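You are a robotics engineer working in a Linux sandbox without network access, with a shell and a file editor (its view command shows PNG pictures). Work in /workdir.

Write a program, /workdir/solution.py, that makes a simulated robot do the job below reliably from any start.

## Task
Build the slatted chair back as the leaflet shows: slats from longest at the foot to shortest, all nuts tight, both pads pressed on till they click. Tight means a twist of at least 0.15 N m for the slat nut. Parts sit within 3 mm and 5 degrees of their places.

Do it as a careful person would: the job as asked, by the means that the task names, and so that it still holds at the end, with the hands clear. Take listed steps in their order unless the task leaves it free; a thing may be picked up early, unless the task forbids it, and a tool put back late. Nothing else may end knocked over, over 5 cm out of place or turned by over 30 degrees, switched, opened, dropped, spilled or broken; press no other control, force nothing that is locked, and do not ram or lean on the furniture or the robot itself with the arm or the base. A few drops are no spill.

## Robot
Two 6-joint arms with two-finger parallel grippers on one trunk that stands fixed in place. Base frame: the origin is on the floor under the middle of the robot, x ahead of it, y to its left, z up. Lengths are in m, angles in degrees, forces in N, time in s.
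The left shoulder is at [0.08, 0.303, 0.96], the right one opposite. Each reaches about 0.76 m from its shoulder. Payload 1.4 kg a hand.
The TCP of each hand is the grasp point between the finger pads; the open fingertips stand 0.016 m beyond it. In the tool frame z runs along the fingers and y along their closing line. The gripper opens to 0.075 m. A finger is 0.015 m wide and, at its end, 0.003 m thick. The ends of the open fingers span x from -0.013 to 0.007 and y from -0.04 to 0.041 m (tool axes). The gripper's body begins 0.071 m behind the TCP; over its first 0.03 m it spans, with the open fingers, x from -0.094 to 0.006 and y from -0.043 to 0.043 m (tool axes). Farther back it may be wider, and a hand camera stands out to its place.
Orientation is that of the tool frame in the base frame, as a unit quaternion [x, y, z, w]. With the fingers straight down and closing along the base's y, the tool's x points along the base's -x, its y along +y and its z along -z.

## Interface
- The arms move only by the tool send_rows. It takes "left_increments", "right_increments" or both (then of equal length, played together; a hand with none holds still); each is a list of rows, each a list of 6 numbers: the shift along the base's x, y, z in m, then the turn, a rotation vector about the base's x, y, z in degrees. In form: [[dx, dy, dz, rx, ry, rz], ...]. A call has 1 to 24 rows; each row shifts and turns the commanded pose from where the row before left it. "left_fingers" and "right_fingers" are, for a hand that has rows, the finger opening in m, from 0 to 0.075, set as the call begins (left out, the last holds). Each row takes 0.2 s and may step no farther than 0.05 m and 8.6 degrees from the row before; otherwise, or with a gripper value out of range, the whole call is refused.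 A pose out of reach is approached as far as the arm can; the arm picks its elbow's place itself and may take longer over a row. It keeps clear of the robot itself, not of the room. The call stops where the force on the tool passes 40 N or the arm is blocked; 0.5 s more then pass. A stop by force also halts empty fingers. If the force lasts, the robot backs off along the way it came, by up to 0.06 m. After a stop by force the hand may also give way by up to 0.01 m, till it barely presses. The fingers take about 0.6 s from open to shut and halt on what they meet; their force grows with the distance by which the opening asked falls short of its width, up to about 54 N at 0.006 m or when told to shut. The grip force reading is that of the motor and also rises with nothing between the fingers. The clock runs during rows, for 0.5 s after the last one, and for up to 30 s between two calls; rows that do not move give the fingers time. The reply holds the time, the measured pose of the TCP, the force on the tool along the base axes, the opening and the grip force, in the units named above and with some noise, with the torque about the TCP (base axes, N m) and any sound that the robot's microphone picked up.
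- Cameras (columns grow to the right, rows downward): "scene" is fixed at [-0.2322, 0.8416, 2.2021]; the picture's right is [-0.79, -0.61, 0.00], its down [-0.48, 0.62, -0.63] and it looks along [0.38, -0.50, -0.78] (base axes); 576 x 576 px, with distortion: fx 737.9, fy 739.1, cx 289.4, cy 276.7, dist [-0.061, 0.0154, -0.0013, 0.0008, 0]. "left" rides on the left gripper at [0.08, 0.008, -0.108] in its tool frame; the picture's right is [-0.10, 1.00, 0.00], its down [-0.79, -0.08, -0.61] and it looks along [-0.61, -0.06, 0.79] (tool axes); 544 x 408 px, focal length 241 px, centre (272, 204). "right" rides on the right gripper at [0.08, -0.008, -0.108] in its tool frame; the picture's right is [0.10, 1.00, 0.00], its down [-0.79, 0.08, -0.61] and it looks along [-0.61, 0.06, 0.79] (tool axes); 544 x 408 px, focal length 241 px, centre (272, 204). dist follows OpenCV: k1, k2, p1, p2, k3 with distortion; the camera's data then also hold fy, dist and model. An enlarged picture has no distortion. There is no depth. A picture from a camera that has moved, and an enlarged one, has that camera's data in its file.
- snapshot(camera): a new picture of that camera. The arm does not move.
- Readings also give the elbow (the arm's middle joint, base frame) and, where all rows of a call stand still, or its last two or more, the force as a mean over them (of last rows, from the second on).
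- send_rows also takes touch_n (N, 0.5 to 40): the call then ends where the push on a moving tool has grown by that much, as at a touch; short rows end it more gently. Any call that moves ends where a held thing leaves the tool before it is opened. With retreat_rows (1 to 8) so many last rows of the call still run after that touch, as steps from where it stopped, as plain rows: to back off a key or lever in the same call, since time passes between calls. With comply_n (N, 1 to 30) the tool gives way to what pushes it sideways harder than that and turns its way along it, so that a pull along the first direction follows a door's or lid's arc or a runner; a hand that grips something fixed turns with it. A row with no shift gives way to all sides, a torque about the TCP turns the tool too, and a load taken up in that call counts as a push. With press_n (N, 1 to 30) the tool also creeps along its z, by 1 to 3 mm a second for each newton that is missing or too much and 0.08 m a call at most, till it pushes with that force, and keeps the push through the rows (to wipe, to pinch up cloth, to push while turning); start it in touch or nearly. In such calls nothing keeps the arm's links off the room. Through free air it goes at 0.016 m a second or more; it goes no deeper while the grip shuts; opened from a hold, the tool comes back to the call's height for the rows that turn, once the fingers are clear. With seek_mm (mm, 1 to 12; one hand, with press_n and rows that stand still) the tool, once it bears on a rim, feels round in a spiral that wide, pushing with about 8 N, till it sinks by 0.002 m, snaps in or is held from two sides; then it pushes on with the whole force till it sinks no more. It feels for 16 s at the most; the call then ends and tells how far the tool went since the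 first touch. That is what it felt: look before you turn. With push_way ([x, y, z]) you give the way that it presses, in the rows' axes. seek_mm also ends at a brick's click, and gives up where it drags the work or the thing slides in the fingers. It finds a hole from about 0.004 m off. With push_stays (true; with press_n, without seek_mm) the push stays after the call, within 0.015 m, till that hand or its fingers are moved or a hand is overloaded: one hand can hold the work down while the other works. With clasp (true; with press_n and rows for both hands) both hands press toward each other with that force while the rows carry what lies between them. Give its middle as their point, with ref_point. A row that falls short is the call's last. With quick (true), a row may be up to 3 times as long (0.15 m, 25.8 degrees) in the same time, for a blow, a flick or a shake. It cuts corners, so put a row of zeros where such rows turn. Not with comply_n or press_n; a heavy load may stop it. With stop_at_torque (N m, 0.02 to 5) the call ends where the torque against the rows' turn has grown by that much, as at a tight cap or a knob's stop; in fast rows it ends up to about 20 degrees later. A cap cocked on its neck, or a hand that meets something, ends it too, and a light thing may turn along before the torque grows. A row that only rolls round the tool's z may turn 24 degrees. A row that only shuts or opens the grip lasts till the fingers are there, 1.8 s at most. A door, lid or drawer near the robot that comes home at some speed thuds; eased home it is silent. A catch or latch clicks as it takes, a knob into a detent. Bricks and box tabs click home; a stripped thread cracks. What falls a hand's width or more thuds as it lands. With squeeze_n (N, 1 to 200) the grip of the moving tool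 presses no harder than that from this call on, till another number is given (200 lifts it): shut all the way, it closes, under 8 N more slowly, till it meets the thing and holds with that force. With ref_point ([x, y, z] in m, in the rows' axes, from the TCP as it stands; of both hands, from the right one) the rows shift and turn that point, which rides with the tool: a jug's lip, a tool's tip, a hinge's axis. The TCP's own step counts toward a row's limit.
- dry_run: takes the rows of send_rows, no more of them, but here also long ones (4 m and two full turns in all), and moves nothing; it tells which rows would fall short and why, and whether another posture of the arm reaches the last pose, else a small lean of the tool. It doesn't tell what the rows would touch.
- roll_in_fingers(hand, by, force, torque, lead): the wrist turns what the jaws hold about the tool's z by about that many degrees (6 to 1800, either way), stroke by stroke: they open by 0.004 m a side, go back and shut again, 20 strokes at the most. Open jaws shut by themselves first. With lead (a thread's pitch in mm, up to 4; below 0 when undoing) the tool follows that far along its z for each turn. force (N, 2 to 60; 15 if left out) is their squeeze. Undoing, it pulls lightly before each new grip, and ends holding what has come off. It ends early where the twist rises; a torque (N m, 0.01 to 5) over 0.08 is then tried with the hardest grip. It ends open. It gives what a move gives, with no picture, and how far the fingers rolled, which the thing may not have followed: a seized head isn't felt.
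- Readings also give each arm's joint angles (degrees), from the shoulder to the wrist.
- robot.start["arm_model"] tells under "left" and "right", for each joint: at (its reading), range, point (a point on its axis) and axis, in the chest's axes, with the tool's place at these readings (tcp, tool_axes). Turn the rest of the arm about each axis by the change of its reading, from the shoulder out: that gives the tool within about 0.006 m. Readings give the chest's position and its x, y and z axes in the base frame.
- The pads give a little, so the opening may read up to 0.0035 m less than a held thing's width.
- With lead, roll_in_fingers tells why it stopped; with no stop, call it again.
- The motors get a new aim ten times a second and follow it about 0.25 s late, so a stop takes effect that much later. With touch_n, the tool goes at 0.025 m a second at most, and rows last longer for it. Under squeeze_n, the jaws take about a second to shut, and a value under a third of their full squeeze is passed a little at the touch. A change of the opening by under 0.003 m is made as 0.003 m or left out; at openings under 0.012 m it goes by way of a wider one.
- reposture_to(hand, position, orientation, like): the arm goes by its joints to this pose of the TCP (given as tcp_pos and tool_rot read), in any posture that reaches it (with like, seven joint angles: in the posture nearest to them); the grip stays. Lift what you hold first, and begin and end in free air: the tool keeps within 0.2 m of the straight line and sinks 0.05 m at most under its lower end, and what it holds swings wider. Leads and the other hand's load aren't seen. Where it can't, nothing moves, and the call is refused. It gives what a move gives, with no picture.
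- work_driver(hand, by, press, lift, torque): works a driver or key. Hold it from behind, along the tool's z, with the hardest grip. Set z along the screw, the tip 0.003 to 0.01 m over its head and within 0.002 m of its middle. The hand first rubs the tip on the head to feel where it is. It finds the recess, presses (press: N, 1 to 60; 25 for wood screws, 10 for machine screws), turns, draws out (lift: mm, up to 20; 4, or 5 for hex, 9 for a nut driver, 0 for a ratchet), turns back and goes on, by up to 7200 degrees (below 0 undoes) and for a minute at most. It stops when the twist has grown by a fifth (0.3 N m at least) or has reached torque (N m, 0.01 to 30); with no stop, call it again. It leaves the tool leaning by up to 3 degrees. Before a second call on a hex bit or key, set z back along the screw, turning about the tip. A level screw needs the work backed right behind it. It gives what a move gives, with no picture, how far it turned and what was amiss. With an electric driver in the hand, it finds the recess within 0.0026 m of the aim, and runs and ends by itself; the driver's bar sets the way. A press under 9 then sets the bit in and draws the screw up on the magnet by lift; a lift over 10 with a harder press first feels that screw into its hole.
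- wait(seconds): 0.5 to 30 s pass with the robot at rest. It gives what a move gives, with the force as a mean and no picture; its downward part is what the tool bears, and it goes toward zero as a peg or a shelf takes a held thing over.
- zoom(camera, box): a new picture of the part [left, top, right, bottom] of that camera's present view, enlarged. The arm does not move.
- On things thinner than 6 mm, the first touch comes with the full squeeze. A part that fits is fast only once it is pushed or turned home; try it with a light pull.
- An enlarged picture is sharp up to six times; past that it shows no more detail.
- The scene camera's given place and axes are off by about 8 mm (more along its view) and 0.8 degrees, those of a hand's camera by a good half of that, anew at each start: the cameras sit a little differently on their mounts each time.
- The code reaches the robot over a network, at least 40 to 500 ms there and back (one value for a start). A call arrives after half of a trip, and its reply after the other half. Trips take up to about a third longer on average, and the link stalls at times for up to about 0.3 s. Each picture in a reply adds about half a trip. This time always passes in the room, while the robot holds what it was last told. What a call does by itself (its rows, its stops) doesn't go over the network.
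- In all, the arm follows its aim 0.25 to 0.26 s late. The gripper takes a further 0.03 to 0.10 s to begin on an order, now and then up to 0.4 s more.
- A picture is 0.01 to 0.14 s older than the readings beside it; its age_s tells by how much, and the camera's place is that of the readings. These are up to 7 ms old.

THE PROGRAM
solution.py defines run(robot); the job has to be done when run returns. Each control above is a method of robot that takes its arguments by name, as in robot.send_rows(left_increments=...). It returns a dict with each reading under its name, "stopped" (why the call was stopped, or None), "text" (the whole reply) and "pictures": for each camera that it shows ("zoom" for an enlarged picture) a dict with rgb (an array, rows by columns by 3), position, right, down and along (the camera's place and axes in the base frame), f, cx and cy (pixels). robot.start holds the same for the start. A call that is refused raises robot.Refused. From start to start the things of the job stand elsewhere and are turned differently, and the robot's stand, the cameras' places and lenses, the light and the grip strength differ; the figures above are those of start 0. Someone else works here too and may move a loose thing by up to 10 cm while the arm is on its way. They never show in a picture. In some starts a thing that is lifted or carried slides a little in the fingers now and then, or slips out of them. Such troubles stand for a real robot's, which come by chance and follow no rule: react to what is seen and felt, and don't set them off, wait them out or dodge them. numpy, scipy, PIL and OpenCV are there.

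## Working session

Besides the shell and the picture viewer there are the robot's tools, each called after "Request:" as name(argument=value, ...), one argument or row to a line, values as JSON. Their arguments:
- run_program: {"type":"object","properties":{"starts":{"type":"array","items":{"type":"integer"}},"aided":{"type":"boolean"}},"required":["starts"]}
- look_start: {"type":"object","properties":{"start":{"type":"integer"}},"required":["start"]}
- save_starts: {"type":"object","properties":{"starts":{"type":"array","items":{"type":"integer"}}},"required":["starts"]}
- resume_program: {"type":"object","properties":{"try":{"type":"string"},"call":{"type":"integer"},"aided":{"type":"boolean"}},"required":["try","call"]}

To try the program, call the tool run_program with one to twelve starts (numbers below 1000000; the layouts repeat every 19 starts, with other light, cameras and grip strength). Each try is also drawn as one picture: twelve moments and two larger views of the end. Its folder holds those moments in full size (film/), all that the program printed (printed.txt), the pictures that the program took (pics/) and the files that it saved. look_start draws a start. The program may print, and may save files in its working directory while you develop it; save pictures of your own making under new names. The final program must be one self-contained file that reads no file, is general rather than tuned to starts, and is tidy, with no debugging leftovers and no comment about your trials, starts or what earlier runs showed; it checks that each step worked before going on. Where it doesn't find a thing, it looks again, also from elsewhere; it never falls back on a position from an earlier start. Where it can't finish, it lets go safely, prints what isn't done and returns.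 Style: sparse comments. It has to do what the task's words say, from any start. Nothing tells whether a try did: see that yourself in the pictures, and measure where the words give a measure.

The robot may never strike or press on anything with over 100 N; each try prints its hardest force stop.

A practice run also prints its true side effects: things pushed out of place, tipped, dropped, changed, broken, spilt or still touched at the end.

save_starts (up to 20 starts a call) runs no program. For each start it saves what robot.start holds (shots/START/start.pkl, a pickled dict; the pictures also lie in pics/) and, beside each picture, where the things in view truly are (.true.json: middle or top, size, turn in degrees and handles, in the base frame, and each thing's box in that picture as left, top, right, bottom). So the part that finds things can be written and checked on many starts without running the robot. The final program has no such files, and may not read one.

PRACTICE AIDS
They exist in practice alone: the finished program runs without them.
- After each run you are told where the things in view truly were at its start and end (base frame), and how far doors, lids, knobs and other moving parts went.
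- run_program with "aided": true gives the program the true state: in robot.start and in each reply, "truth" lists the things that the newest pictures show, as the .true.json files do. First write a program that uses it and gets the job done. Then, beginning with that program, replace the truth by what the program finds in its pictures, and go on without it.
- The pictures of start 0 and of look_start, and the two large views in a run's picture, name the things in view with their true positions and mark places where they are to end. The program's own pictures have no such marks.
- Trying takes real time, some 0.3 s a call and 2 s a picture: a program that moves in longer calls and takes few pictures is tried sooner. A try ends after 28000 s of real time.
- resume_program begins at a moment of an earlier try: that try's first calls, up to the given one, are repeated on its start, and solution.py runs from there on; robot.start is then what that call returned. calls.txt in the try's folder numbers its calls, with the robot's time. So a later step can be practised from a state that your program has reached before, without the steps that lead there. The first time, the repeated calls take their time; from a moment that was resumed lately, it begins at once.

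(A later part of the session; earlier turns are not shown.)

```bash
cd /workdir; cat src/e_parts.py src/f_job.py
```

```text
@dataclass(eq=False)
class Kind:
    """Lengths in mm: middle and rest are the usual heights of its outline and its bottom above the table."""
    name: str
    shape: Shape
    colour: str
    size: tuple
    middle: float
    rest: float
    period: int
    squeeze: float = 200
    yaws: tuple = (0, 180)
    tilts: tuple = (0,)
    leans: tuple = (0,)
    tips: tuple = (2.5,)

    def width(self, grip):
        return self.size[int(abs(grip[1, 0]) < .7)]

    def grips(self):
        """The ways to take it: its pose in the tool frame before and after the fingers shut, and a cost."""
        for yaw, tilt, lean, tips in itertools.product(self.yaws, self.tilts, self.leans, self.tips):
            height = tips + 6 * np.sin(abs(tilt) * DEG)
            before = shift(z=height + 33 * np.sin(abs(lean) * DEG)) @ down(yaw, tilt, lean) @ shift(z=-16)
            after = shift(z=height) @ down(yaw, tilt) @ shift(z=-16)
            yield inv(before), inv(after), (tilt / 25) ** 2 + abs(lean) / 4 + (tips - self.tips[0]) / 4


SPINE = Kind('spine', spine_shape(), 'grey', (363, 56), 14, 0, 360, tilts=(0, 10, 20), leans=(0, -5, 5), tips=(4,))
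BUFFER = Kind('buffer', buffer_shape(), 'black', (36, 32), 11, 3, 180, 20, (0, 90, 180, 270), (0, 10, 20))
NUT = Kind('nut', nut_shape(), 'grey', (25, 25), 24, 13, 45, 30, range(0, 360, 45), leans=(0, -5, 5), tips=(3.5,))
PAD = Kind('pad', pad_shape(), 'black', (74, 52), 27, 9, 180, 30, tilts=(0, 10, 20), leans=range(-15, 16, 3), tips=(3,))
SLATS = [Kind(f'{name} slat', slat_shape(length, keys), 'teal', (length, 40), 32, 21, 180,
              tilts=(0, 8, 15, 20, 25), tips=(-4, .7))
         for name, length, keys in (('extra long', 320, (-KEY_AT, KEY_AT)), ('long', 284, ()), ('medium', 248, ()),
                                    ('short', 212, ()))]


@dataclass(eq=False)
class Step:
    """One part and its seat on the spine or on the part of the step base; it meets its post travel mm above that."""
    name: str
    kind: Kind
    seat: np.ndarray
    travel: float
    rests: list
    base: 'Step' = None


def leaflet():
    """The steps in their order; rests are places on the spine where a part can wait for a new grip."""
    slat, nut = BAR_TOP + BUFFER_HEIGHT, BAR_TOP + BUFFER_HEIGHT + SLAT_HEIGHT

    def on_slats(out, rise):
        return [shift(x, 0, nut) @ turn(z=90 * way) @ shift(out, 0, rise) @ turn(y=-(bow(out + 20) - bow(out - 20)) / 40 / DEG)
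                for x in POSTS[1:] for way in (-1, 1)]
    on_bar = [shift(x + 40, 0, BAR_TOP) @ turn(z=yaw) for x in POSTS[:3] for yaw in (0, 90)]
    on_foot = [shift(-161, 0, FOOT_TOP) @ turn(z=90)]
    steps = [Step(f'buffer {k + 1}', BUFFER, shift(x, 0, BAR_TOP), POST_TOP - BAR_TOP, on_bar) for k, x in enumerate(POSTS)]
    steps += [Step(kind.name, kind, shift(x, 0, slat) @ turn(z=90), POST_TOP - slat, on_foot) for kind, x in zip(SLATS, POSTS)]
    steps += [Step(f'nut {k + 1}', NUT, shift(x, 0, nut), STUD_TOP - nut, on_slats(36, .2)) for k, x in enumerate(POSTS)]
    return steps + [Step(f'pad {k + 1}', PAD, shift(x, 0, KEY_FOOT), KEY_TOP - KEY_FOOT, on_slats(57, 2.8), steps[4])
                    for k, x in enumerate((KEY_AT, -KEY_AT))]


def recognise(views, kind, T, reach, others=(), fresh=False):
    """The best fit of a part within about reach mm of T, or None; fresh if T comes from its colour alone."""
    long = kind.size[0] > 100
    height, tilt, step = (8, 2 if long else 8, 2 if long else 15) if fresh else (3, 1 if long else 4, 0)
    prior = spread(np.eye(3), np.array([reach, reach, height]), np.array([tilt, tilt, 10]))
    yaws = range(0, 45, 15) if kind is NUT else {-step, 0, step} | ({75, 90, 105} if fresh and kind is BUFFER else {0})
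    fits = [fit(views, kind.shape, guess, prior, others, (5, 3, 1.5, 1))
            for guess in [T] + slide(views[not long], kind.shape, [T @ turn(z=yaw) for yaw in yaws], reach, others)[:3]]
    fits = [f for f in fits if f.count > 30 and f.score > .5 and colour_match(views[0], kind, f.T, others) > .6]
    return max(fits, key=lambda f: f.score, default=None)


def find_spine(view, table):
    """The spine, wholly in sight anywhere in a wide picture, however wrong the camera's pose still is."""
    def share(colour, points, poses):
        return np.prod(view.probe(colour, np.array([move(T, points) for T in poses])), 0).mean(1)
    guesses = [pose(p=(patch - view.T)[:3, 3] * far) @ patch @ shift(along, across) @ turn(z=yaw + end)
               for patch in patches(view, SPINE, table, 3) for far in np.arange(-.25, .16, .05)
               for along in range(-75, 76, 15) for across in (-10, 0, 10) for yaw in (-4, 0, 4) for end in (0, 180)]
    if not guesses:
        return None
    scores = share('grey', SPINE.shape.inside, guesses) + share('table', SPINE.shape.outside, guesses)
    fits = [fit([view], SPINE.shape, guess, spread(np.eye(3), 20, 5), (), (10, 6, 4, 2, 1))
            for guess in slide(view, SPINE.shape, [guesses[k] for k in np.argsort(-scores)[:20]], 15)[:6]]
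    fits = [f for f in fits if f.score > .55 and share('grey', SPINE.shape.inside, [f.T]) > .7
            and share('table', SPINE.shape.outside, [f.T]) > .55]
    return max(fits, key=lambda f: f.score, default=None)


class Calibration:
    """Finds the true kinematics of both arms, and the spine, from views of the spine."""

    def __init__(self, arms, spine):
        self.arms, self.spine, self.sights = arms, level(spine), []
        self.covariance = np.diag(np.r_[Arm.SPREAD, Arm.SPREAD, [.03] * 3, .1] ** 2)

    def add(self, arm, view, found):
        noise = np.linalg.inv(found.information + np.eye(6)) + spread(np.eye(3), .5, .12)
        weight = np.linalg.cholesky(np.linalg.inv(noise)).T
        self.sights.append((arm, view.q, view.play, inv(view.T) @ found.T, weight))

    def jacobian(self, arm, q, play, seen):
        """How the spine's place as seen, less its true place, changes with each unknown."""
        here, J, first = arm.camera(q, play) @ seen, np.zeros((6, 52)), 24 * self.arms.index(arm)
        for k, d in enumerate(np.eye(24) * 1e-5):
            J[:, first + k] = gap(arm.camera(q, play, arm.errors + d) @ seen, here) / 1e-5
        J[[0, 1, 2, 5], range(48, 52)] = -1
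        return gap(here, self.spine), J

    def solve(self, rounds):
        """Returns how far each view is off, in standard deviations."""
        prior = np.r_[Arm.SPREAD, Arm.SPREAD, [1] * 4] ** -2.
        for _ in range(rounds):
            H = np.diag(prior)
            b = prior * np.r_[np.ravel([Arm.USUAL - arm.errors for arm in self.arms]), np.zeros(4)]
            terms = [(weight @ e, weight @ J) for *sight, weight in self.sights for e, J in [self.jacobian(*sight)]]
            trust = np.ones(len(terms))
            for _ in range(5):
                self.covariance = np.linalg.inv(H + sum(t * J.T @ J for t, (_, J) in zip(trust, terms)))
                step = self.covariance @ (b - sum(t * J.T @ e for t, (e, J) in zip(trust, terms)))
                off = np.array([norm(e + J @ step) for e, J in terms])
                trust = 1 / (1 + (off / 4) ** 4)
            for k, arm in enumerate(self.arms):
                arm.errors = arm.errors + step[24 * k:24 * k + 24]
            self.spine = nudge(self.spine, np.r_[step[48:51], 0, 0, step[51]])
        return off

    def doubt(self, arm, q):
        """Covariance of where the spine will be seen from the joint angles q."""
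        _, J = self.jacobian(arm, q, arm.play, inv(arm.camera(q, arm.play)) @ self.spine)
        return J @ self.covariance @ J.T


def fit_fingers(arm, views):
    """Find the fingers in pictures that were all taken at the present opening."""
    eye = arm.mount @ nudge(np.eye(4), np.r_[0, 0, 0, arm.errors[Arm.MOUNT][3:]])
    for view in views:
        view.T = eye
        view.cover(eye, arm.width, None)
    shape, prior = fingers_shape(arm.width), spread(np.eye(3), 6, .3)
    guesses = slide(views[0], shape, [shift(*d * np.array([.6, 0, -.8])) for d in (-10, -5, 0, 5, 10)], 14)[:2]
    found = max((fit(views, shape, guess, prior, (), (4, 2, 1)) for guess in guesses), key=lambda f: f.score)
    if found.score < .5:
        raise Trouble(f'the {arm.name} camera does not show its fingers')
    arm.eye, arm.eye_doubt = inv(found.T) @ eye, 1




CLEAR = 68


def outline(T, length, width):
    return move(T, ring(length, width, 1, 10, n=2) * MM)


class Bench:
    """Moves the hands over the table and keeps track of what stands on it."""

    def __init__(self, robot):
        self.link = Link(robot)
        self.arms = self.left, self.right = self.link.arms
        self.spine, self.table, self.fitted = None, .74, {}

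    def things(self, but=None):
        """The spine and what is on it, as shapes with their poses."""
        parts = [(step.kind.shape, self.spine @ T) for step, T in self.fitted.items() if step is not but]
        return [(SPINE.shape, self.spine)] + parts

    def raised(self, arm, T):
        """The tool pose T at a height where the hand and its load pass over everything, drawn in if need be."""
        lowest = (T @ shift(z=16))[2, 3] - 3 * MM
        if arm.held:
            lowest = min(lowest, (T @ arm.grip)[2, 3])
        clear = CLEAR + 16 * any(step.kind is PAD for step in self.fitted)
        T = pose(p=UP * max(0, self.table + clear * MM - lowest)) @ T
        inward = unit(np.r_[arm.chain.point[0, :2] - T[:2, 3], 0])
        return next((U for d in range(0, 80, 4) if arm.joints(U := pose(p=inward * d * MM) @ T) is not None), T)

    def go(self, arm, *poses, **options):
        arrived = arm.go(*poses, **options)
        if arm.held and arm.width < arm.held.size[1] - 8:
            name, arm.held = arm.held.name, None
            raise Trouble(f'the {name} slipped out of the {arm.name} hand')
        if not arrived:
            raise Trouble(f'the {arm.name} arm was stopped on its way')

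    def rise(self, arm, still=0, **options):
        here = arm.tool()
        high, halfway = self.raised(arm, here), shift(z=18) @ here
        if high[2, 3] > here[2, 3] + 6 * MM:
            straight_up = high[2, 3] > halfway[2, 3] and arm.joints(halfway) is not None
            self.go(arm, *[halfway] * straight_up, high, still=still, **options)
        if arm.astray:
            arm.reset()

    def travel(self, arm, T, still=5, **options):
        other = self.arms[arm is self.left]
        if norm((other.tool() - T)[:2, 3]) < .36 or other.tool()[1, 3] * other.side < .22:
            self.park(other)
        self.rise(arm)
        self.go(arm, self.raised(arm, T), still=still, **options)

    def park(self, arm):
        self.rise(arm)
        self.go(arm, pose(p=[.22, .58 * arm.side, np.clip(arm.tool()[2, 3], .88, .93)]) @ down(50 * arm.side), still=0)

    def look_over(self, arm, points, **options):
        """A wide picture, from high up, that has the points clear of the fingers as far as can be."""
        choices, middle = [], points.mean(0)
        for yaw, tilt, lean, back in itertools.product(range(-90, 91, 45), (0, 10, 20), (-8, 0, 8), (0, .04, .08, .14)):
            R = down(yaw, tilt, lean)
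            eye = R @ arm.eye
            ray = eye[:3, :3] @ [0, -.42, 1]
            p = middle - eye[:3, 3] + ray * (self.table + .17 + eye[2, 3] - middle[2]) / ray[2]
            T = pose(p=p + back * unit(np.r_[arm.chain.point[0, :2] - p[:2], 0])) @ R
            P = move(inv(T @ arm.eye), points)
            worst = np.maximum(np.abs(P[:, 0]) / P[:, 2], np.abs(P[:, 1] / P[:, 2] + .44) / .34).max()
            choices.append((max(worst, .85) + abs(yaw) / 900 + abs(lean) / 200 + tilt / 400 + back, T))
        for _, T in sorted(choices, key=lambda choice: choice[0]):
            if T[0, 3] > .2 and arm.joints(T, margin=4) is not None:
                self.travel(arm, T, **options)
                return arm.snapshot()
        raise Trouble(f'the {arm.name} camera has no view of that place')

    def search_spine(self, arm, **options):
        spots = [(.41, 0), (.48, .04), (.34, .04), (.41, -.1), (.41, .12), (.54, 0), (.27, 0)]
        places = [self.spine] * (self.spine is not None) + [pose(p=[*spot, self.table]) @ turn(z=90) for spot in spots]
        for place in places:
            view = self.look_over(arm, outline(place, 400, 130), **options)
            if found := find_spine(view, self.table):
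                return view, found
        raise Trouble('the spine is not to be seen')

    def calibrate(self):
        self.park(self.left)
        self.park(self.right)
        calibration = None
        for arm in self.arms:
            view, found = self.search_spine(arm, fingers=40)
            calibration = calibration or Calibration(self.arms, found.T)
            calibration.add(arm, view, found)
            calibration.solve(3)
            self.spine, self.table = calibration.spine, calibration.spine[2, 3]
            views, candidates = [], self.viewpoints(arm)
            for _ in range(14):
                doubts = [calibration.doubt(arm, q) for q in candidates]
                k = int(np.argmax([np.linalg.slogdet(P + spread(np.eye(3), .5, .12))[1] for P in doubts]))
                self.go(arm, arm.tool(candidates.pop(k)), still=5)
                view, P = arm.snapshot(), doubts[k] + spread(np.eye(3), 1, .3)
                views.append(view)
                guess = slide(view, SPINE.shape, [calibration.spine], min(30, 3 * np.trace(P[:3, :3]) ** .5 / MM))
                found = fit([view], SPINE.shape, (guess or [calibration.spine])[0], 4 * P, (), (8, 5, 3, 2, 1))
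                if found.score < .62:
                    found = find_spine(view, self.table)
                if found:
                    calibration.add(arm, view, found)
                    off = calibration.solve(2)
                if sum(sight[0] is arm for sight in calibration.sights) > 10:
                    break
            fit_fingers(arm, [arm.zoom(view, (arm.tool() @ shift(z=4))[:3, 3], 30)] + views)
        self.spine, self.table = calibration.spine, calibration.spine[2, 3]
        if len(off) < 16 or np.mean(off > 5) > .2:
            raise Trouble('the views of the spine do not agree')

    def viewpoints(self, arm):
        """Joint angles of many different poses from which the camera sees most of the spine."""
        random, found = np.random.default_rng(1), []
        landmarks = move(self.spine, np.c_[np.r_[POSTS, -160], np.zeros(5), np.full(5, 20)] * MM)
        for _ in range(4000):
            offset = random.uniform([-.2, -.12, .115], [.02, .3, .19]) * [1, arm.side, 1]
            T = pose(p=self.spine[:3, 3] + offset) @ down(*random.uniform([-110, -12, -10], [110, 28, 10]))
            P = move(inv(T @ arm.eye), landmarks)
            in_sight = (np.abs(P[:, 0]) < P[:, 2]) & (P[:, 1] > -.72 * P[:, 2]) & (P[:, 1] < 0)
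            if in_sight.sum() > 3 and T[0, 3] > .22 and (q := arm.joints(T, margin=4)) is not None:
                found.append(q)
            if len(found) == 50:
                break
        return found

    def see_spine(self, arm, views, reach=4):
        """Take the spine's pose afresh from these pictures."""
        others = self.things()[1:] + ([(arm.held.shape, arm.tool() @ arm.grip)] if arm.held else [])
        flat = pose(p=[*self.spine[:2, 3], self.table]) @ turn(z=heading(self.spine))
        for reach in (reach, 30):
            guesses = [flat] if reach < 5 else slide(views[0], SPINE.shape, [flat @ turn(z=a) for a in range(-9, 10, 3)], reach, others)
            prior = spread(np.eye(3), np.array([reach, reach, .8]), np.array([.25, .25, reach / 4]))
            for guess in guesses[:3]:
                guess = pose(p=[*guess[:2, 3], self.table]) @ turn(z=heading(guess))
                found = fit(views, SPINE.shape, guess, prior, others, (5, 3, 1.5, 1))
                if found.score > .55 and found.count > 80:
                    self.spine = found.T
                    return
        raise Trouble('the spine is not where it was')

    def see_grip(self, arm, views):
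        """Take the held part's pose in the fingers afresh from these pictures."""
        kind, tool = arm.held, arm.tool()
        prior = spread(tool, np.array([4, .8, 4]), np.array([2, 8, 10 if kind is NUT else 1.5]))
        guesses = [tool @ arm.grip @ turn(z=yaw) for yaw in ((0, 15, 30) if kind is NUT else (0,))]
        guesses += slide(views[-1], kind.shape, guesses, 8)[:1]
        found = max((fit(views, kind.shape, guess, prior, (), (4, 2.5, 1.5, 1)) for guess in guesses), key=lambda f: f.score)
        if found.score < .45:
            raise Trouble(f'the {kind.name} is not to be seen in the {arm.name} hand')
        arm.grip = inv(tool) @ found.T
```

```bash
cd /workdir; cat src/g_job.py; cat dev/drv.py dev/rec.py dev/build.py dev/e7.py
```

```text
def cheapest(options):
    return min(options, key=lambda option: option[0], default=(np.inf, None, None))


class Job(Bench):
    def __init__(self, robot):
        super().__init__(robot)
        self.steps, self.done = leaflet(), []
        self.last_seen, self.waiting = {}, None

    def seat(self, step):
        return self.spine @ self.fitted.get(step.base, np.eye(4)) @ step.seat

    def holding(self, arm, T, width, margin, but=None):
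        """The effort of the tool pose T, unless the hand would touch the assembly there."""
        effort = arm.effort(T, margin)
        if effort < np.inf:
            points = move(T, hand_points(width))
            if any(shape.touches(move(inv(U), points), .3) for shape, U in self.things(but)):
                return np.inf
        return effort

    def placing(self, arm, kind, grip, place, margin=2, turning=False):
        """The easiest way to put a held part at place: its effort and the part's pose."""
        options = []
        for yaw in range(0, 360, kind.period):
            T = place @ turn(z=yaw) @ inv(grip)
            effort = self.holding(arm, T, kind.width(grip) + 8, margin)
            if effort < np.inf:
                effort += arm.effort(shift(z=25) @ T, margin)
                effort += sum(arm.effort(T @ turn(z=roll), 0) / 2 for roll in (-50, 50) if turning)
            options.append((effort, place @ turn(z=yaw)))
        return cheapest(options)

    def seating(self, arm, step, grip, margin=2):
        return self.placing(arm, step.kind, grip, self.seat(step), margin, step.kind is NUT)

    def picks(self, kind, T, view=None):
        """The ways to take a part that lies at T, each with its cost."""
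        for arm, (before, after, cost) in itertools.product(self.arms, kind.grips()):
            tool, opening = T @ inv(before), kind.width(before) + 16
            cost += self.holding(arm, tool, opening, 1)
            if cost < np.inf:
                yield cost + (8 * self.crowding(view, kind, T, tool, opening) if view else 0), arm, before, after

    def crowding(self, view, kind, T, tool, opening):
        """How much of the room that the fingertips need is not seen to be free."""
        P = move(tool, np.array([(x, side * (opening / 2 + y), 16) for side in (-1, 1) for x in (-8, 0, 8) for y in (-3, 1, 5)]) * MM)
        (table, seen), (board, _) = view.probe('table', P), view.probe('board', P)
        taken = 1 - np.maximum(table, board * (P[:, 2] > self.table + 10 * MM))
        seen &= ~view.hidden(P, [(kind.shape, T)])
        return np.where(seen, taken, .1).mean()

    def onward(self, step):
        """The places where the part can wait, each with the cost of taking it from there to its seat."""
        found = []
        for rest in step.rests:
            T, corners = self.spine @ rest, ring(*step.kind.size, 5, 5) * MM
            if not any(shape.touches(move(inv(U) @ T, corners), 1) for shape, U in self.things()):
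                costs = [cost + 2 * self.seating(arm, step, after)[0] for cost, arm, before, after in self.picks(step.kind, T) if cost < 3]
                found += [(min(costs), rest)] if min(costs, default=np.inf) < np.inf else []
        return found

    def relaying(self, arm, step, grip, onward, margin=2):
        return cheapest((cost + effort, inv(self.spine) @ T) for cost, rest in onward
                        for effort, T in [self.placing(arm, step.kind, grip, self.spine @ rest, margin)])

    def plan(self, step, T, view):
        """The best hand and grip for a part at T, with a change of grip on the way if that is needed."""
        picks = sorted(self.picks(step.kind, T, view), key=lambda pick: pick[0])[:24]
        best = cheapest((cost + 2 * self.seating(arm, step, after)[0], arm, before, after) for cost, arm, before, after in picks)
        if picks and best[0] > picks[0][0] + 8:
            onward = self.onward(step)
            best = cheapest([best] + [(cost + 5 + self.relaying(arm, step, after, onward)[0], arm, before, after)
                                      for cost, arm, before, after in picks[:10]])
        return best

    def sightings(self, kind):
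        """Yields loose parts of this kind with the picture that shows them, looking farther and farther afield."""
        start = self.last_seen.get(kind.colour if kind in SLATS else kind, self.origin + [.02, .33 if kind in SLATS else -.33])
        spots = [self.origin + [x, y] for x in (-.07, .1) for y in np.arange(-.48, .5, .16)]
        for spot in [start] + sorted(spots, key=lambda spot: norm(spot - start)):
            arm = self.arms[int(spot[1] < 0)]
            size = (360, 100) if kind in SLATS else (140, 140)
            wide = self.look_over(arm, outline(pose(p=[*spot, self.table]), *size), fingers=0)
            for T in patches(wide, kind, self.table, 2 if kind in SLATS else 6):
                if any(step.kind.colour == kind.colour and norm((self.spine @ U - T)[:2, 3]) < .03 for step, U in self.fitted.items()):
                    continue
                if colour_match(wide, kind, T, self.things()) > .5:
                    views = [wide, arm.zoom(wide, (T @ shift(z=8))[:3, 3], min(70, kind.size[0] + 10))]
                    if found := recognise(views, kind, T, 12, self.things(), fresh=True):
                        yield found.T, wide

    def pick(self, step):
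        kind, waiting, self.waiting = step.kind, self.waiting, None
        for T, view in [(self.spine @ waiting, None)] if waiting is not None else self.sightings(kind):
            cost, arm, before, *_ = self.plan(step, T, view)
            if cost < np.inf:
                break
        else:
            raise Trouble(f'no {kind.name} is to be seen within reach')
        self.last_seen[kind.colour if kind in SLATS else kind] = T[:2, 3] if waiting is None else self.last_seen.get(kind, T[:2, 3])
        for _ in range(3):
            hover = self.raised(arm, T @ inv(before))
            self.travel(arm, hover, fingers=kind.width(before) + 16)
            views = arm.look((T @ shift(z=8))[:3, 3], min(55, kind.size[0] + 5))
            found = recognise(views, kind, T, 8, self.things())
            if not found:
                raise Trouble(f'the {kind.name} is not where it was')
            T, looker = found.T, arm
            cost, arm, before, *after = self.plan(step, T, views[0])
            if cost == np.inf:
                raise Trouble(f'there is no way to take the {kind.name}')
            if arm is looker and norm(gap(T @ inv(before), arm.tool())[3:]) < 30 * DEG:
                break
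        else:
            self.travel(arm, T @ inv(before), fingers=kind.width(before) + 16)
        self.grasp(arm, kind, T @ inv(before), kind.width(before))
        arm.held, arm.grip = kind, after[0]
        return arm

    def grasp(self, arm, kind, tool, width):
        above = shift(z=22) @ tool
        self.go(arm, above if arm.joints(above) is not None else self.raised(arm, tool), fingers=width + 16)
        self.go(arm, tool, speed=8)
        if arm.tool()[2, 3] > tool[2, 3] + 3.5 * MM:
            raise Trouble(f'the fingers do not get down beside the {kind.name}')
        arm.rest(2, fingers=0, squeeze_n=kind.squeeze)
        if not -5 < arm.width - width < 3:
            arm.rest(2, fingers=width + 16)
            raise Trouble(f'the fingers did not close on the {kind.name}')

    def release(self, arm):
        arm.held = None
        arm.rest(2, fingers=arm.width + 10)
        self.rise(arm, still=5)

    def pull_spine(self):
        """Draw the spine towards the robot, so that both hands reach its posts."""
        self.origin = self.spine[:2, 3].copy()
        far = min(100, self.spine[0, 3] / MM - 300)
        if far < 20:
            return
        view = self.look_over(self.right, outline(shift(-far / 2 - 30) @ self.spine, 380, far + 60))
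        for far in np.arange(far, 0, -10):
            rim = move(shift(-far - 12) @ self.spine, np.c_[np.r_[-170, -140, POSTS, 160], np.r_[-50, -50, [-28] * 5], np.zeros(7)] * MM)
            table, seen = view.probe('table', rim)
            if seen.sum() > 3 and table[seen].mean() > .7:
                break
        options = []
        for x in POSTS[:3] + 40:
            for cost, arm, before, _ in self.picks(SPINE, self.spine @ shift(x)):
                tool = self.spine @ shift(x) @ inv(before)
                options.append((cost + abs(x) / 30 + arm.effort(shift(-far - 8) @ tool, 1), arm, inv(self.spine) @ tool))
        cost, arm, hold = cheapest(options)
        if cost == np.inf:
            raise Trouble('the spine is out of reach')
        self.travel(arm, self.spine @ hold, fingers=75)
        self.see_spine(arm, [arm.snapshot()])
        self.grasp(arm, SPINE, self.spine @ hold, SPINE.size[1])
        hold = inv(self.spine) @ arm.tool()
        self.go(arm, shift(-far - 8, 0, 2) @ self.spine @ hold, speed=10, free=False)
        self.spine = arm.tool() @ inv(hold)
        self.go(arm, arm.tool(), free=False)
        self.release(arm)
        self.see_spine(arm, [arm.snapshot()], 10)

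    def sight(self, arm, step):
        """Look at the held part and at what it is to go onto."""
        views = arm.look((arm.tool() @ arm.grip @ shift(z=3))[:3, 3], 45 if step.kind is PAD else 32)
        self.see_grip(arm, views)
        self.see_spine(arm, views)
        if step.base:
            others = self.things(step.base) + [(arm.held.shape, arm.tool() @ arm.grip)]
            found = fit(views, step.base.kind.shape, self.spine @ self.fitted[step.base], spread(self.spine, 1, np.array([1, 1, 2])), others)
            if found.score > .5:
                self.fitted[step.base] = inv(self.spine) @ found.T

    def relay(self, arm, step):
        """Put the part down on the assembly, from where a hand can take it better."""
        cost, rest, *_ = self.relaying(arm, step, arm.grip, self.onward(step), 0)
        if cost == np.inf:
            raise Trouble(f'there is nowhere to put the {step.kind.name} down')
        self.travel(arm, self.spine @ rest @ inv(arm.grip))
        self.sight(arm, step)
        self.go(arm, shift(z=12) @ self.spine @ rest @ inv(arm.grip))
        self.go(arm, shift(z=-1.5) @ self.spine @ rest @ inv(arm.grip), speed=5, free=False)
        self.waiting = inv(self.spine) @ arm.tool() @ arm.grip
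        self.release(arm)

    def fetch(self, step):
        """Returns the hand that holds the part in such a way that it can seat it."""
        for _ in range(3):
            arm = next((arm for arm in self.arms if arm.held), None) or self.pick(step)
            self.rise(arm, still=4)
            self.see_grip(arm, arm.look((arm.tool() @ arm.grip)[:3, 3], 45 if step.kind is PAD else 32))
            if self.seating(arm, step, arm.grip, .5)[0] < np.inf:
                return arm
            self.relay(arm, step)
        raise Trouble(f'no hand can bring the {step.kind.name} to its seat')

    def insert(self, arm, step):
        """Bring the held part over its post and lower it until it has gone on."""
        spin = inv(self.seat(step)) @ self.seating(arm, step, arm.grip, 0)[1]

        def place(height):
            return shift(z=height) @ self.seat(step) @ spin

        def tool(height):
            return place(height) @ inv(arm.grip)
        self.travel(arm, tool(0))
        self.sight(arm, step)
        depth = {NUT: 3, PAD: 5}.get(step.kind, step.travel)
        for _ in range(5):
            self.go(arm, tool(step.travel + 9))
            self.go(arm, tool(step.travel + 2.5), speed=4, still=4)
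            self.sight(arm, step)
            arm.trim(place(0), arm.grip)
            self.go(arm, tool(step.travel - depth - 3), speed=3, free=False)
            if (arm.tool() @ arm.grip - place(0))[2, 3] < (step.travel - depth + 1.8) * MM:
                return
        raise Trouble(f'the {step.kind.name} does not go on')

    def check(self, arm, step):
        """Look whether the part sits at its seat."""
        views = arm.look((self.seat(step) @ shift(z=6))[:3, 3], 45 if step.kind is PAD else 32)
        self.fitted[step] = inv(self.spine) @ self.seat(step)
        self.see_spine(arm, views)
        del self.fitted[step]
        found = recognise(views, step.kind, self.seat(step), 3, self.things())
        if not found:
            raise Trouble(f'the {step.kind.name} is not on its seat')
        off = gap(found.T, self.seat(step))
        if norm(off[:3]) > 2.8 * MM or norm(off[3:5]) > 4.5 * DEG:
            raise Trouble(f'the {step.kind.name} does not sit well')
        self.fitted[step] = inv(self.spine) @ found.T

    def mount(self, step):
        arm = self.fetch(step)
        self.insert(arm, step)
        self.release(arm)
        self.check(arm, step)
import functools as _ft, traceback as _tb
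np.set_printoptions(precision=2,suppress=True,linewidth=200)
_UN=np.repeat([MM,DEG],3)
_STATE=None
def _plain(x):
    if isinstance(x,np.ndarray): return ('np',x.tolist())
    if isinstance(x,Kind): return ('kind',x.name)
    if isinstance(x,Step): return ('step',x.name)
    if isinstance(x,dict): return ('dict',[(_plain(k),_plain(v)) for k,v in x.items()])
    if isinstance(x,(list,set)): return (type(x).__name__,[_plain(v) for v in x])
    if isinstance(x,np.generic): return x.item()
    return x
def _back(x,job):
    if not isinstance(x,tuple): return x
    t,v=x
    if t=='np': return np.array(v)
    if t=='kind': return next(k for k in [BUFFER,NUT,PAD,SPINE,*SLATS] if k.name==v)
    if t=='step': return next(s for s in job.steps if s.name==v)
    if t=='dict': return {_back(a,job):_back(b,job) for a,b in v}
    return (list if t=='list' else set)(_back(a,job) for a in v)
def _checkpoint(job,name):
    r=job.link.robot
    st=dict(name=name,n=r.n,model=job._model,job={k:_plain(v) for k,v in vars(job).items() if k not in('link','arms','left','right','steps','_model')},
        arms=[{k:_plain(v) for k,v in vars(a).items() if k not in('link','chain')} for a in job.arms])
    open('checkpoints.txt','a').write(repr(st)+'\n')
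def _make(robot):
    if _STATE: robot.start={**robot.start,**_STATE['model']}
    job=Job(robot); job._model={k:robot.start[k] for k in('arm_model','chest position')}
    if _STATE:
        for k,v in _STATE['job'].items(): setattr(job,k,_back(v,job))
        for a,d in zip(job.arms,_STATE['arms']):
            for k,v in d.items(): setattr(a,k,_back(v,job))
    _G['job']=job
    return job
_G={}
def _log(*a):
    r=_G['job'].link
    open('trace.txt','a').write(f"{r.robot.n:4d} {r.reply.get('time',0):6.1f} "+' '.join(str(x) for x in a)+'\n')
def _wrap(cls,name,after=None,before=None):
    fn=getattr(cls,name)
    @_ft.wraps(fn)
    def w(self,*a,**k):
        if before: before(self,*a,**k)
        try: out=fn(self,*a,**k)
        except Trouble as t:
            if not getattr(t,'told',0): _log('TROUBLE in',name,':',t); t.told=1
            raise
        if after: after(self,out,*a,**k)
        return out
    setattr(cls,name,w)
def _p(T): return f"{T[:3,3]/MM} yaw {heading(T):.1f} slope {slope(T):.1f}"
def _hooks():
    def b(j,step): _log('=====',step.name); _checkpoint(j,step.name)
    _wrap(Job,'mount',before=b)
    _wrap(Job,'pull_spine',before=lambda j:_checkpoint(j,'pull'),after=lambda j,o:_log('pulled',_p(j.spine)))
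    _wrap(Job,'calibrate',after=lambda j,o:_log('calibrated',_p(j.spine),[gap(a.eye,a.mount)/_UN for a in j.arms]))
    _wrap(Job,'plan',after=lambda j,o,step,T,v:_log('plan',_p(T),'cost %.1f'%o[0],o[1] and (o[1].name,'tool yaw %.0f tilt %.0f lean %.0f'%(heading(T@inv(o[2])@turn(y=180)),-np.arcsin((T@inv(o[2]))[2,0])/DEG,np.arcsin((T@inv(o[2]))[2,1])/DEG))))
    _wrap(Job,'grasp',after=lambda j,o,arm,kind,tool,w:_log('grasp',arm.name,'miss',gap(arm.tool(),tool)/_UN,'width',arm.width))
    def g0(j,arm,views): _G['g']=arm.grip
    _wrap(Job,'see_grip',before=g0,after=lambda j,o,arm,views:_log('grip change',gap(arm.grip,_G['g'])/_UN,'score %.2f'%_G['best']))
    def s0(j,*a): _G['s']=j.spine
    _wrap(Job,'see_spine',before=s0,after=lambda j,o,*a:_log('spine change',gap(j.spine,_G['s'])/_UN,'score %.2f n %d'%(_G['fit'].score,_G['fit'].count)))
    _wrap(Arm,'trim',before=lambda a,T,g,*r:_log('trim from',gap(a.tool()@g,T)/_UN),after=lambda a,o,T,g,*r:(_log('trim to  ',gap(a.tool()@g,T)/_UN),_G.update(T=T)))
    def go(j,o,arm,*poses,**k):
        if k.get('free') is False: _log('pushed: miss',gap(arm.tool(),poses[-1])/_UN,'force',arm.force)
    _wrap(Job,'go',after=go)
    _wrap(Job,'relay',before=lambda j,arm,step:_log('relay',arm.name))
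    _wrap(Job,'insert',before=lambda j,arm,step:(_log('insert',arm.name),_checkpoint(j,'insert '+step.name)))
    _wrap(Job,'check',after=lambda j,o,arm,step:_log('checked',gap(j.spine@j.fitted[step],j.seat(step))/_UN))
    for n in('pick','fetch','search_spine'): _wrap(Job,n)
    global fit,recognise
    f0,r0=fit,recognise
    def fit(*a,**k):
        f=_G['fit']=f0(*a,**k)
        _G['best']=max(f.score,_G.get('best',0) if _G.get('views') is a[0] and _G.get('shape') is a[1] else 0); _G['views'],_G['shape']=a[:2]
        return f
    def recognise(views,kind,T,*a,**k):
        f=r0(views,kind,T,*a,**k)
        _log('recognise',kind.name,f'{f.score:.2f} n {f.count} {_p(f.T)} moved {gap(f.T,T)/_UN}' if f else f"none at {_p(T)} best {_G['best']:.2f}")
        return f
_hooks()
def _guard(fn):
    def run(robot):
        job=_make(robot if hasattr(type(robot),'reply') else Rec(robot))
        try: fn(job)
        except Exception as e:
            _log(_tb.format_exc()); print('FAILED',repr(e))
    return run
import pickle as _pickle
class Rec:
    """development recorder: logs every call"""
    def __init__(s, robot):
        s._r=robot; s.start=robot.start; s.Refused=robot.Refused; s.n=0; s.last=robot.start
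        s._f=open('log.pkl','wb'); s._dump('start',{},robot.start)
    def _dump(s,name,k,r):
        r={**r,'pictures':{c:{a:b for a,b in p.items() if a!='rgb'} for c,p in (r.get('pictures') or {}).items()}}
        _pickle.dump((name,k,r),s._f); s._f.flush()
    def __getattr__(s,name):
        fn=getattr(s._r,name)
        def call(**k):
            r=fn(**k); s.n+=1; s.last=r; s._dump(name,k,r)
            return r
        return call
"""build.py main.py [run checkpoint-name] -> solution.py"""
import sys,glob
src=''.join(open(f).read() for f in sorted(glob.glob('/workdir/src/*.py')))+open('/workdir/dev/rec.py').read()+open('/workdir/dev/drv.py').read()
if len(sys.argv)>2:
    a,b=sys.argv[2].split('_'); d=glob.glob(f'/workdir/runs/{int(a):03d}_*start{b}')[0]
    st=[s for l in open(d+'/checkpoints.txt') for s in [eval(l,{'inf':1e999})] if s['name']==sys.argv[3]][int(sys.argv[4]) if len(sys.argv)>4 else 0]
    src+=f'_STATE={st!r}\n'; print('resume',d.split('/')[-1],'call',st['n'])
src+=open(sys.argv[1]).read()
compile(src,'solution.py','exec'); open('/workdir/solution.py','w').write(src)
@_guard
def run(job):
    if job.spine is None: job.calibrate()
    if not hasattr(job,'origin'): job.pull_spine()
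    for step in job.steps[:8]:
        if step not in job.fitted: job.mount(step)
```

```bash
cd /workdir; cat dev/lib.py dev/rp.py dev/e9.py dev/e10.py tmp/t8.py; ls runs | tail -20; cat runs/013_start12/trace.txt | head -60; cat runs/013_start6/trace.txt | tail -30
```

```text
"""offline helpers on the current src"""
import sys,glob,pickle,os,time
sys.path.insert(0,'/workdir/dev')
for _f in sorted(glob.glob('/workdir/src/*.py')): exec(compile(open(_f).read(),_f,'exec'))
np.set_printoptions(precision=2,suppress=True,linewidth=190)
UN=np.repeat([MM,DEG],3)
def rundir(n):
    if isinstance(n,str) and '_' in n:
        a,b=n.split('_'); return f'/workdir/runs/{int(a):03d}_start{b}'
    return sorted(glob.glob(f'/workdir/runs/{int(n):03d}_*'))[0]
def load(n):
    f=open(rundir(n)+'/log.pkl','rb'); L=[]
    while True:
        try: L.append(pickle.load(f))
        except Exception: break
    return L
def withrgb(n,i,r):
    out={}
    for c,p in (r.get('pictures') or {}).items():
        out[c]=p if 'rgb' in p else {**p,'rgb':cv2.imread(f'{rundir(n)}/pics/{i:03d}_{c}.png')[...,::-1]}
    return {**r,'pictures':out}
def draw(view,items,others=(),scale=1,mask=True):
    im=view.rgb.copy()
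    if mask: im[view.mask>0]=im[view.mask>0]*.6+[0,0,60]
    im=cv2.resize(im.astype(np.uint8),None,fx=scale,fy=scale,interpolation=cv2.INTER_CUBIC)
    for k,(sh,T) in enumerate(items):
        i,uv,n,_=view.edges(sh,T,others)
        for p in ((uv+.5)*scale-.5).round().astype(int): im[p[1],p[0]:p[0]+2]=[(255,0,0),(255,255,0),(0,255,0)][k%3]
    return im
def save(ims,cols=2,name='/workdir/tmp/a.png'):
    h=max(i.shape[0] for i in ims);w=max(i.shape[1] for i in ims)
    M=np.zeros((h*((len(ims)+cols-1)//cols),w*cols,3),np.uint8)
    for k,i in enumerate(ims): M[k//cols*h:k//cols*h+i.shape[0],k%cols*w:k%cols*w+i.shape[1]]=i
    cv2.imwrite(name,M[...,::-1])
class End(BaseException): pass
class Replay:
    """plays a logged run back to the program"""
    class Refused(Exception): pass
    def __init__(s,n,upto=10**9):
        s.L=load(n); s.n=0; s.upto=upto; d=rundir(n)+'/pics/'
        files=sorted((f for f in os.listdir(d) if f.endswith('.png') and not f.startswith('000_')),key=lambda f:int(f.split('_')[0]))
        calls=[i for i,(name,k,r) in enumerate(s.L) if i and r.get('pictures')]
        s.files={i:d+f for i,f in zip(calls,files[len(files)-len(calls):])}
        s.start=s.last=s.L[0][2]
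    def reply(s,i):
        r=s.L[i][2]
        if i in s.files: r={**r,'pictures':{c:{**p,'rgb':cv2.imread(s.files[i])[...,::-1]} for c,p in r['pictures'].items()}}
        return r
    def __getattr__(s,name):
        def call(**k):
            if s.n+1>=min(len(s.L),s.upto+1): raise End('log ends')
            if s.L[s.n+1][0]!=name: raise End(f'call {s.n+1}: logged {s.L[s.n+1][0]}, asked {name}')
            s.n+=1; s.last=s.reply(s.n); return s.last
        return call
def collect(run,names,upto=10**9):
    """replays a run with its own program; returns (call, method, job state, args) snapshots taken after the named Job methods"""
    import copy
    r=Replay(run,upto); G={}; src=open(rundir(run)+'/solution.py').read(); cwd=os.getcwd(); os.chdir('/workdir/tmp'); open('trace.txt','w'); out=[]
    exec(compile(src,'program.py','exec'),G)
    def hook(name):
        fn=getattr(G['Job'],name)
        def w(j,*a,**k):
            o=fn(j,*a,**k); arm=a[0] if a and hasattr(a[0],'tool') else None
            out.append(dict(n=r.n,name=name,args=a,spine=j.spine,table=j.table,tool=arm and arm.tool(),grip=arm and arm.grip,held=arm and arm.held and arm.held.name,fitted={s.name:T for s,T in j.fitted.items()}))
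            return o
        setattr(G['Job'],name,w)
    for n in names: hook(n)
    try: G['run'](r)
    except End: pass
    os.chdir(cwd)
    def conv(v):
        u=View.__new__(View); u.__dict__.update({k:x for k,x in vars(v).items() if k!='colour'}); return u
    for o in out: o['views']=[conv(v) for a in o['args'] if isinstance(a,list) for v in a]; del o['args']
    return out
"""rp.py run calls(1-3,7) [scale cols]: replays a run with its own program and draws the last fits on the pictures of those calls"""
import sys,runpy
exec(open('/workdir/dev/lib.py').read())
run_=sys.argv[1]; want=[k for part in sys.argv[2].split(',') for k in range(int(part.split('-')[0]),int(part.split('-')[-1])+1)]; last=max(want); scale=float(sys.argv[3]) if len(sys.argv)>3 else 1; cols=int(sys.argv[4]) if len(sys.argv)>4 else 2
r=Replay(run_,last+1); G={}; src=open(rundir(run_)+'/solution.py').read(); os.chdir('/workdir/tmp'); open('trace.txt','w')
exec(compile(src,'program.py','exec'),G)
views=[]; pic=G['Arm'].picture
def picture(a,*x,**k):
    v=pic(a,*x,**k); v.n=r.n; v.fits={}
    if r.n in want: views.append(v)
    return v
G['Arm'].picture=picture
f0=G['fit']
def fit_(vs,shape,T,prior,others=(),*a):
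    f=f0(vs,shape,T,prior,others,*a)
    for v in vs:
        if f.score>v.fits.get(id(shape),(0,))[0]: v.fits[id(shape)]=(f.score,shape,f.T,others)
    return f
G['fit']=fit_
try: G['run'](r)
except End as e: print(e)
ims=[]
for v in views:
    im=cv2.resize(v.rgb.astype(np.uint8),None,fx=scale,fy=scale,interpolation=cv2.INTER_AREA if scale<1 else cv2.INTER_CUBIC)
    im=(255*(im/255)**.75).astype(np.uint8)
    for k,(s,sh,T,o) in enumerate(v.fits.values()):
        for p in ((v.edges(sh,T,o)[1]+.5)*scale-.5).round().astype(int): im[p[1],p[0]:p[0]+2]=[(255,0,0),(255,255,0),(0,255,0)][k%3]
    cv2.putText(im,f'{v.n} '+' '.join('%.2f'%f[0] for f in v.fits.values()),(4,14),0,.5,(255,0,255),1); ims.append(im)
if ims: save(ims,cols)
def _extra(r): return [l for l in r['text'].split('\n') if not l.startswith(('left','right_','chest','time','right joints'))]
@_guard
def run(job):
    step=job.steps[len(job.fitted)]; arm=next(a for a in job.arms if a.held); rng=np.random.default_rng(1)
    spin=inv(job.seat(step))@job.seating(arm,step,arm.grip,0)[1]
    place=lambda h: shift(z=h)@job.seat(step)@spin
    tool=lambda h: place(h)@inv(arm.grip)
    job.travel(arm,tool(0)); job.sight(arm,step)
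    for k in range(16):
        d=shift(*rng.uniform(-1,1,2)*(.7 if k<10 else 2.5))
        arm.go(tool(step.travel+9),free=False)
        if arm.astray: arm.reset()
        job.go(arm,d@tool(step.travel+2.5),speed=4,still=4)
        if k<10:
            arm.trim(d@place(0),arm.grip,.6)
            arm.go(shift(z=-2.5-5)@arm.tool(),speed=2,free=False)
            job.sight(arm,step)
            _log('RESULT land',gap(arm.tool()@arm.grip,place(step.travel))/_UN,arm.force)
        else:
            job.sight(arm,step); _log('RESULT seek from',gap(arm.tool()@arm.grip,place(step.travel))/_UN)
            arm.rest(2,press_n=8,seek_mm=4,push_way=[0,0,-1]); _log('RESULT',_extra(job.link.reply)); arm.forget()
            job.sight(arm,step)
            _log('RESULT seek to  ',gap(arm.tool()@arm.grip,place(step.travel))/_UN,arm.force)
            arm.go(shift(z=20)@arm.tool(),free=False)
@_guard
def run(job):
    arm=job.right; rng=np.random.default_rng(2)
    job.go(arm,pose(p=[.33,-.12,.86])@down(0),still=5)
    for j,amps in ((3,(1.0,1.3,1.6,1.9,2.3)),(4,(.8,1.1,1.4,1.8)),(2,(1.0,1.4,1.8))):
        for A in amps:
            out=[]
            for s in (1,1,1,1,-1,-1,-1,-1):
                c=arm.q+arm.bias; d=np.eye(6)[j]*A*s*DEG; q0=arm.q
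                arm.send([c+d,c]); out.append((arm.q-q0)[j]/DEG)
                if s==1 and len(out)==2: other=(arm.q-q0)/DEG
            _log('RESULT',j,A,np.array(out),other)
    _log('RESULT bias',arm.bias/DEG,arm.lag/DEG)
exec(open('dev/lib.py').read())
S=pickle.load(open('tmp/s15.pkl','rb'))
for s in S:
    for k,d in enumerate(s['views']): s['views'][k]=v=View.__new__(View); v.__dict__.update(d)
def bev(b=.5,L=36,W=32,H=12,r=5,hl=21.4,hw=15.4,crease=False):
    s=Shape(1.5); k=s.CREASE if crease else s.OUTLINE
    s.loft([ring(L-2*i,W-2*i,r-i,z) for i,z in((b,0),(0,b),(0,H-b),(b,H))],[s.OUTLINE,s.OUTLINE,k,k])
    s.hole(ring(hl,hw,1,H-b,n=2),ring(hl,hw,1,b,n=2))
    return s.finish()
for name,sh in (('old',BUFFER.shape),('bev',bev()),('bevc',bev(crease=True))):
  for use in (slice(0,2),slice(1,2)):
    print(name,use)
    for s in S[1::2]+S[-2:-1]:
        T=s['tool']@s['grip']; ray=unit(T[:3,3]-s['views'][0].T[:3,3]); out=[]
        for d in(-3,0,3):
            f=fit(s['views'][use],sh,pose(p=ray*d*MM)@T,spread(s['tool'],np.array([4,.8,4]),np.array([2,8,1.5])),(),(4,2.5,1.5,1))
            out+=[(inv(s['spine'])@f.T)[2,3]/MM-35.2]
        print('  ',s['n'],np.array(out),'%.2f'%f.score,gap(inv(s['tool'])@f.T,np.eye(4))[:3]/MM,'sd',np.sqrt(np.diag(np.linalg.inv(f.information)))/UN)
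002_start0
003_start0
004_start0
004_start12
005_start12
006_start12
007_start12
008_start12
009_start12
010_start12
010_start6
011_start12
011_start6
012_start1
013_start12
013_start6
014_start1
015_start12
016_start12
  52  126.9 calibrated [370.19 -74.37 744.55] yaw -90.4 slope 0.0 [array([-3.16, -2.66,  2.37, -0.13, -1.14,  0.13]), array([-0.09,  2.2 ,  6.01,  0.62, -0.19,  0.32])]
  56  135.3 spine change [-0.2  -1.53  0.06 -0.17  0.2  -0.21] score 0.70 n 528
  59  140.6 grasp right miss [ 1.43  2.69  2.23  0.4  -0.48 -0.17] width 55.9
  60  143.7 pushed: miss [14.94  2.12  0.86  0.54 -3.06 -0.69] force [ 4.78  1.4  -0.07]
  61  145.3 pushed: miss [ 1.29  0.09 -0.16 -0.06 -0.41 -0.03] force [ 1.66  0.87 -0.71]
  64  148.9 spine change [ 1.84 -1.03 -1.9  -0.53  3.07  0.04] score 0.69 n 504
  64  148.9 pulled [310.11 -74.59 745.82] yaw -91.2 slope 0.3
  64  148.9 ===== buffer 1
  67  153.9 recognise buffer 0.79 n 410 [ 322.69 -312.54  743.74] yaw 99.3 slope 1.0 moved [ 2.69 -0.54 -3.81 -0.05 -0.97  9.25]
  67  153.9 plan [ 322.69 -312.54  743.74] yaw 99.3 slope 1.0 cost 0.6 ('right', 'tool yaw 9 tilt 1 lean -0')
  70  157.5 recognise buffer 0.82 n 382 [ 318.8  -313.52  744.88] yaw 99.6 slope 0.7 moved [-3.89 -0.98  1.14 -0.06  0.23  0.3 ]
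  70  157.5 plan [ 318.8  -313.52  744.88] yaw 99.6 slope 0.7 cost 0.6 ('right', 'tool yaw 10 tilt 1 lean -0')
  73  164.2 grasp right miss [-1.74 -0.62  2.37 -0.04  0.67  0.19] width 34.8
  76  166.4 grip change [-3.82  0.21  3.24  1.   -1.22  0.83] score 0.81
  76  166.4 insert right
  79  170.7 grip change [-0.03 -0.    0.04 -0.21 -0.12 -0.09] score 0.83
  79  170.7 spine change [ 1.52 -0.32 -1.03  0.2  -0.06  0.  ] score 0.75 n 581
  83  174.6 grip change [ 0.11 -0.01 -0.14 -0.06  0.23  0.02] score 0.82
  83  174.6 spine change [ 0.42  0.03  0.16  0.07 -0.04 -0.  ] score 0.77 n 370
  83  174.6 trim from [-1.55  0.13 21.53  0.1   0.2   0.04]
  86  179.2 trim to   [ 0.18  0.11 20.13 -0.02 -0.13 -0.  ]
  87  182.3 pushed: miss [ 1.48  1.1   1.97  0.34 -0.46 -0.06] force [-0.23 -0.4   1.16]
  91  185.5 spine change [-0.35  0.58  0.91  0.06 -0.04 -0.1 ] score 0.73 n 676
  91  185.5 recognise buffer 0.83 n 202 [314.05  13.94 760.98] yaw -91.1 slope 0.2 moved [ 0.3  -0.19 -1.12 -0.1   0.11  0.18]
  91  185.5 checked [ 0.3  -0.19 -1.12 -0.1   0.11  0.18]
  91  185.5 ===== buffer 2
  94  190.2 recognise buffer none at [ 508.   -370.    747.55] yaw 0.0 slope 0.0 best 0.50
  95  190.2 recognise buffer 0.81 n 402 [ 370.05 -506.83  753.06] yaw 89.5 slope 0.4 moved [-1.95  5.17  5.51 -0.33 -0.2  -0.55]
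  95  190.2 plan [ 370.05 -506.83  753.06] yaw 89.5 slope 0.4 cost 0.7 ('right', 'tool yaw -91 tilt 0 lean 0')
  98  195.5 recognise buffer 0.85 n 376 [ 369.86 -507.09  755.88] yaw 89.6 slope 0.9 moved [-0.19 -0.26  2.82 -0.22 -0.55  0.2 ]
  98  195.5 plan [ 369.86 -507.09  755.88] yaw 89.6 slope 0.9 cost 0.7 ('right', 'tool yaw -90 tilt 1 lean 1')
 101  201.7 grasp right miss [ 0.13 -1.02  2.14 -0.11  0.09 -0.4 ] width 30.9
 104  203.7 grip change [ 1.32  0.25  3.39  0.33 -1.28  0.03] score 0.80
 104  203.7 insert right
 108  211.6 grip change [ 0.25 -0.03 -0.37  0.57  0.03  0.12] score 0.83
 108  211.6 spine change [-0.49 -1.74 -1.47 -0.29  0.05 -0.14] score 0.69 n 417
 112  215.5 grip change [-0.07  0.01  0.13 -0.   -0.04  0.02] score 0.83
 112  215.5 spine change [ 0.03  0.09  0.27  0.08 -0.01 -0.11] score 0.69 n 248
 112  215.5 trim from [-1.33  0.25 23.37  0.12 -0.01 -0.01]
 114  218.3 trim to   [ 0.04  0.19 21.5  -0.02 -0.5   0.23]
 115  221.6 pushed: miss [ 0.53  0.85 18.48  0.41 -0.89  0.27] force [-0.93 -0.64 12.27]
 119  225.2 grip change [ 0.    0.04 -0.02 -0.06 -0.   -0.07] score 0.83
 119  225.2 spine change [-0.1   0.22  0.23 -0.02 -0.06  0.27] score 0.69 n 238
 119  225.2 trim from [ 0.03  0.97 21.1   0.48 -0.25 -0.  ]
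 125  232.9 trim to   [-0.45 -0.61 23.19 -0.32  0.2  -0.01]
 126  236.1 pushed: miss [ 0.36  0.02 18.48  0.16 -0.24 -0.03] force [-1.43 -0.51 11.57]
 130  239.7 grip change [-0.06 -0.02  0.02  0.08 -0.22 -0.09] score 0.82
 130  239.7 spine change [-0.48  0.43 -0.5  -0.26  0.16 -0.1 ] score 0.67 n 242
 130  239.7 trim from [-3.04 -3.64 20.94 -0.03  0.19  0.16]
 135  246.3 trim to   [-0.1   0.2  19.74  0.72 -0.27  0.43]
 136  249.3 pushed: miss [ 1.06 -0.38 18.99  0.39 -0.69 -0.05] force [-2.05 -0.76 11.08]
 140  253.0 grip change [ 0.07 -0.01 -0.09 -0.1   0.23  0.09] score 0.83
 140  253.0 spine change [ 0.26 -0.11  0.18  0.31 -0.04  0.07] score 0.68 n 245
 140  253.0 trim from [ 0.92  1.76 24.03  0.04 -0.3  -0.21]
 143  257.1 trim to   [ 0.11  0.07 23.21 -0.62 -0.06 -0.15]
 144  260.3 pushed: miss [ 1.8   2.21 18.85 -0.05 -0.58 -0.16] force [-0.25  0.17 12.07]
 148  263.9 grip change [-0.02  0.02 -0.03  0.07 -0.04 -0.04] score 0.82
 148  263.9 spine change [-0.05  0.05 -0.14 -0.03 -0.04 -0.07] score 0.70 n 242
 148  263.9 trim from [ 0.37  1.95 22.47  0.4  -0.16  0.49]
 154  271.6 trim to   [ 0.97  0.14 21.14  0.03 -0.2   0.37]
  File "solution.py", line 1355, in run
    try: fn(job)
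         ~~^^^^^
  File "solution.py", line 1364, in run
    if step not in job.fitted: job.mount(step)
                               ~~~~~~~~~^^^^^^
  File "solution.py", line 1314, in w
    try: out=fn(self,*a,**k)
             ~~^^^^^^^^^^^^^
  File "solution.py", line 1253, in mount
    self.insert(arm, step)
    ~~~~~~~~~~~^^^^^^^^^^^
  File "solution.py", line 1314, in w
    try: out=fn(self,*a,**k)
             ~~^^^^^^^^^^^^^
  File "solution.py", line 1228, in insert
    self.go(arm, tool(step.travel + 9))
    ~~~~~~~^^^^^^^^^^^^^^^^^^^^^^^^^^^^
  File "solution.py", line 1314, in w
    try: out=fn(self,*a,**k)
             ~~^^^^^^^^^^^^^
  File "solution.py", line 887, in go
    arrived = arm.go(*poses, **options)
  File "solution.py", line 670, in go
    path += self.line(path[-1], T)
            ~~~~~~~~~^^^^^^^^^^^^^
  File "solution.py", line 658, in line
    raise Trouble(f'the {self.name} hand does not reach')
<run_path>.Trouble: the right hand does not reach
```

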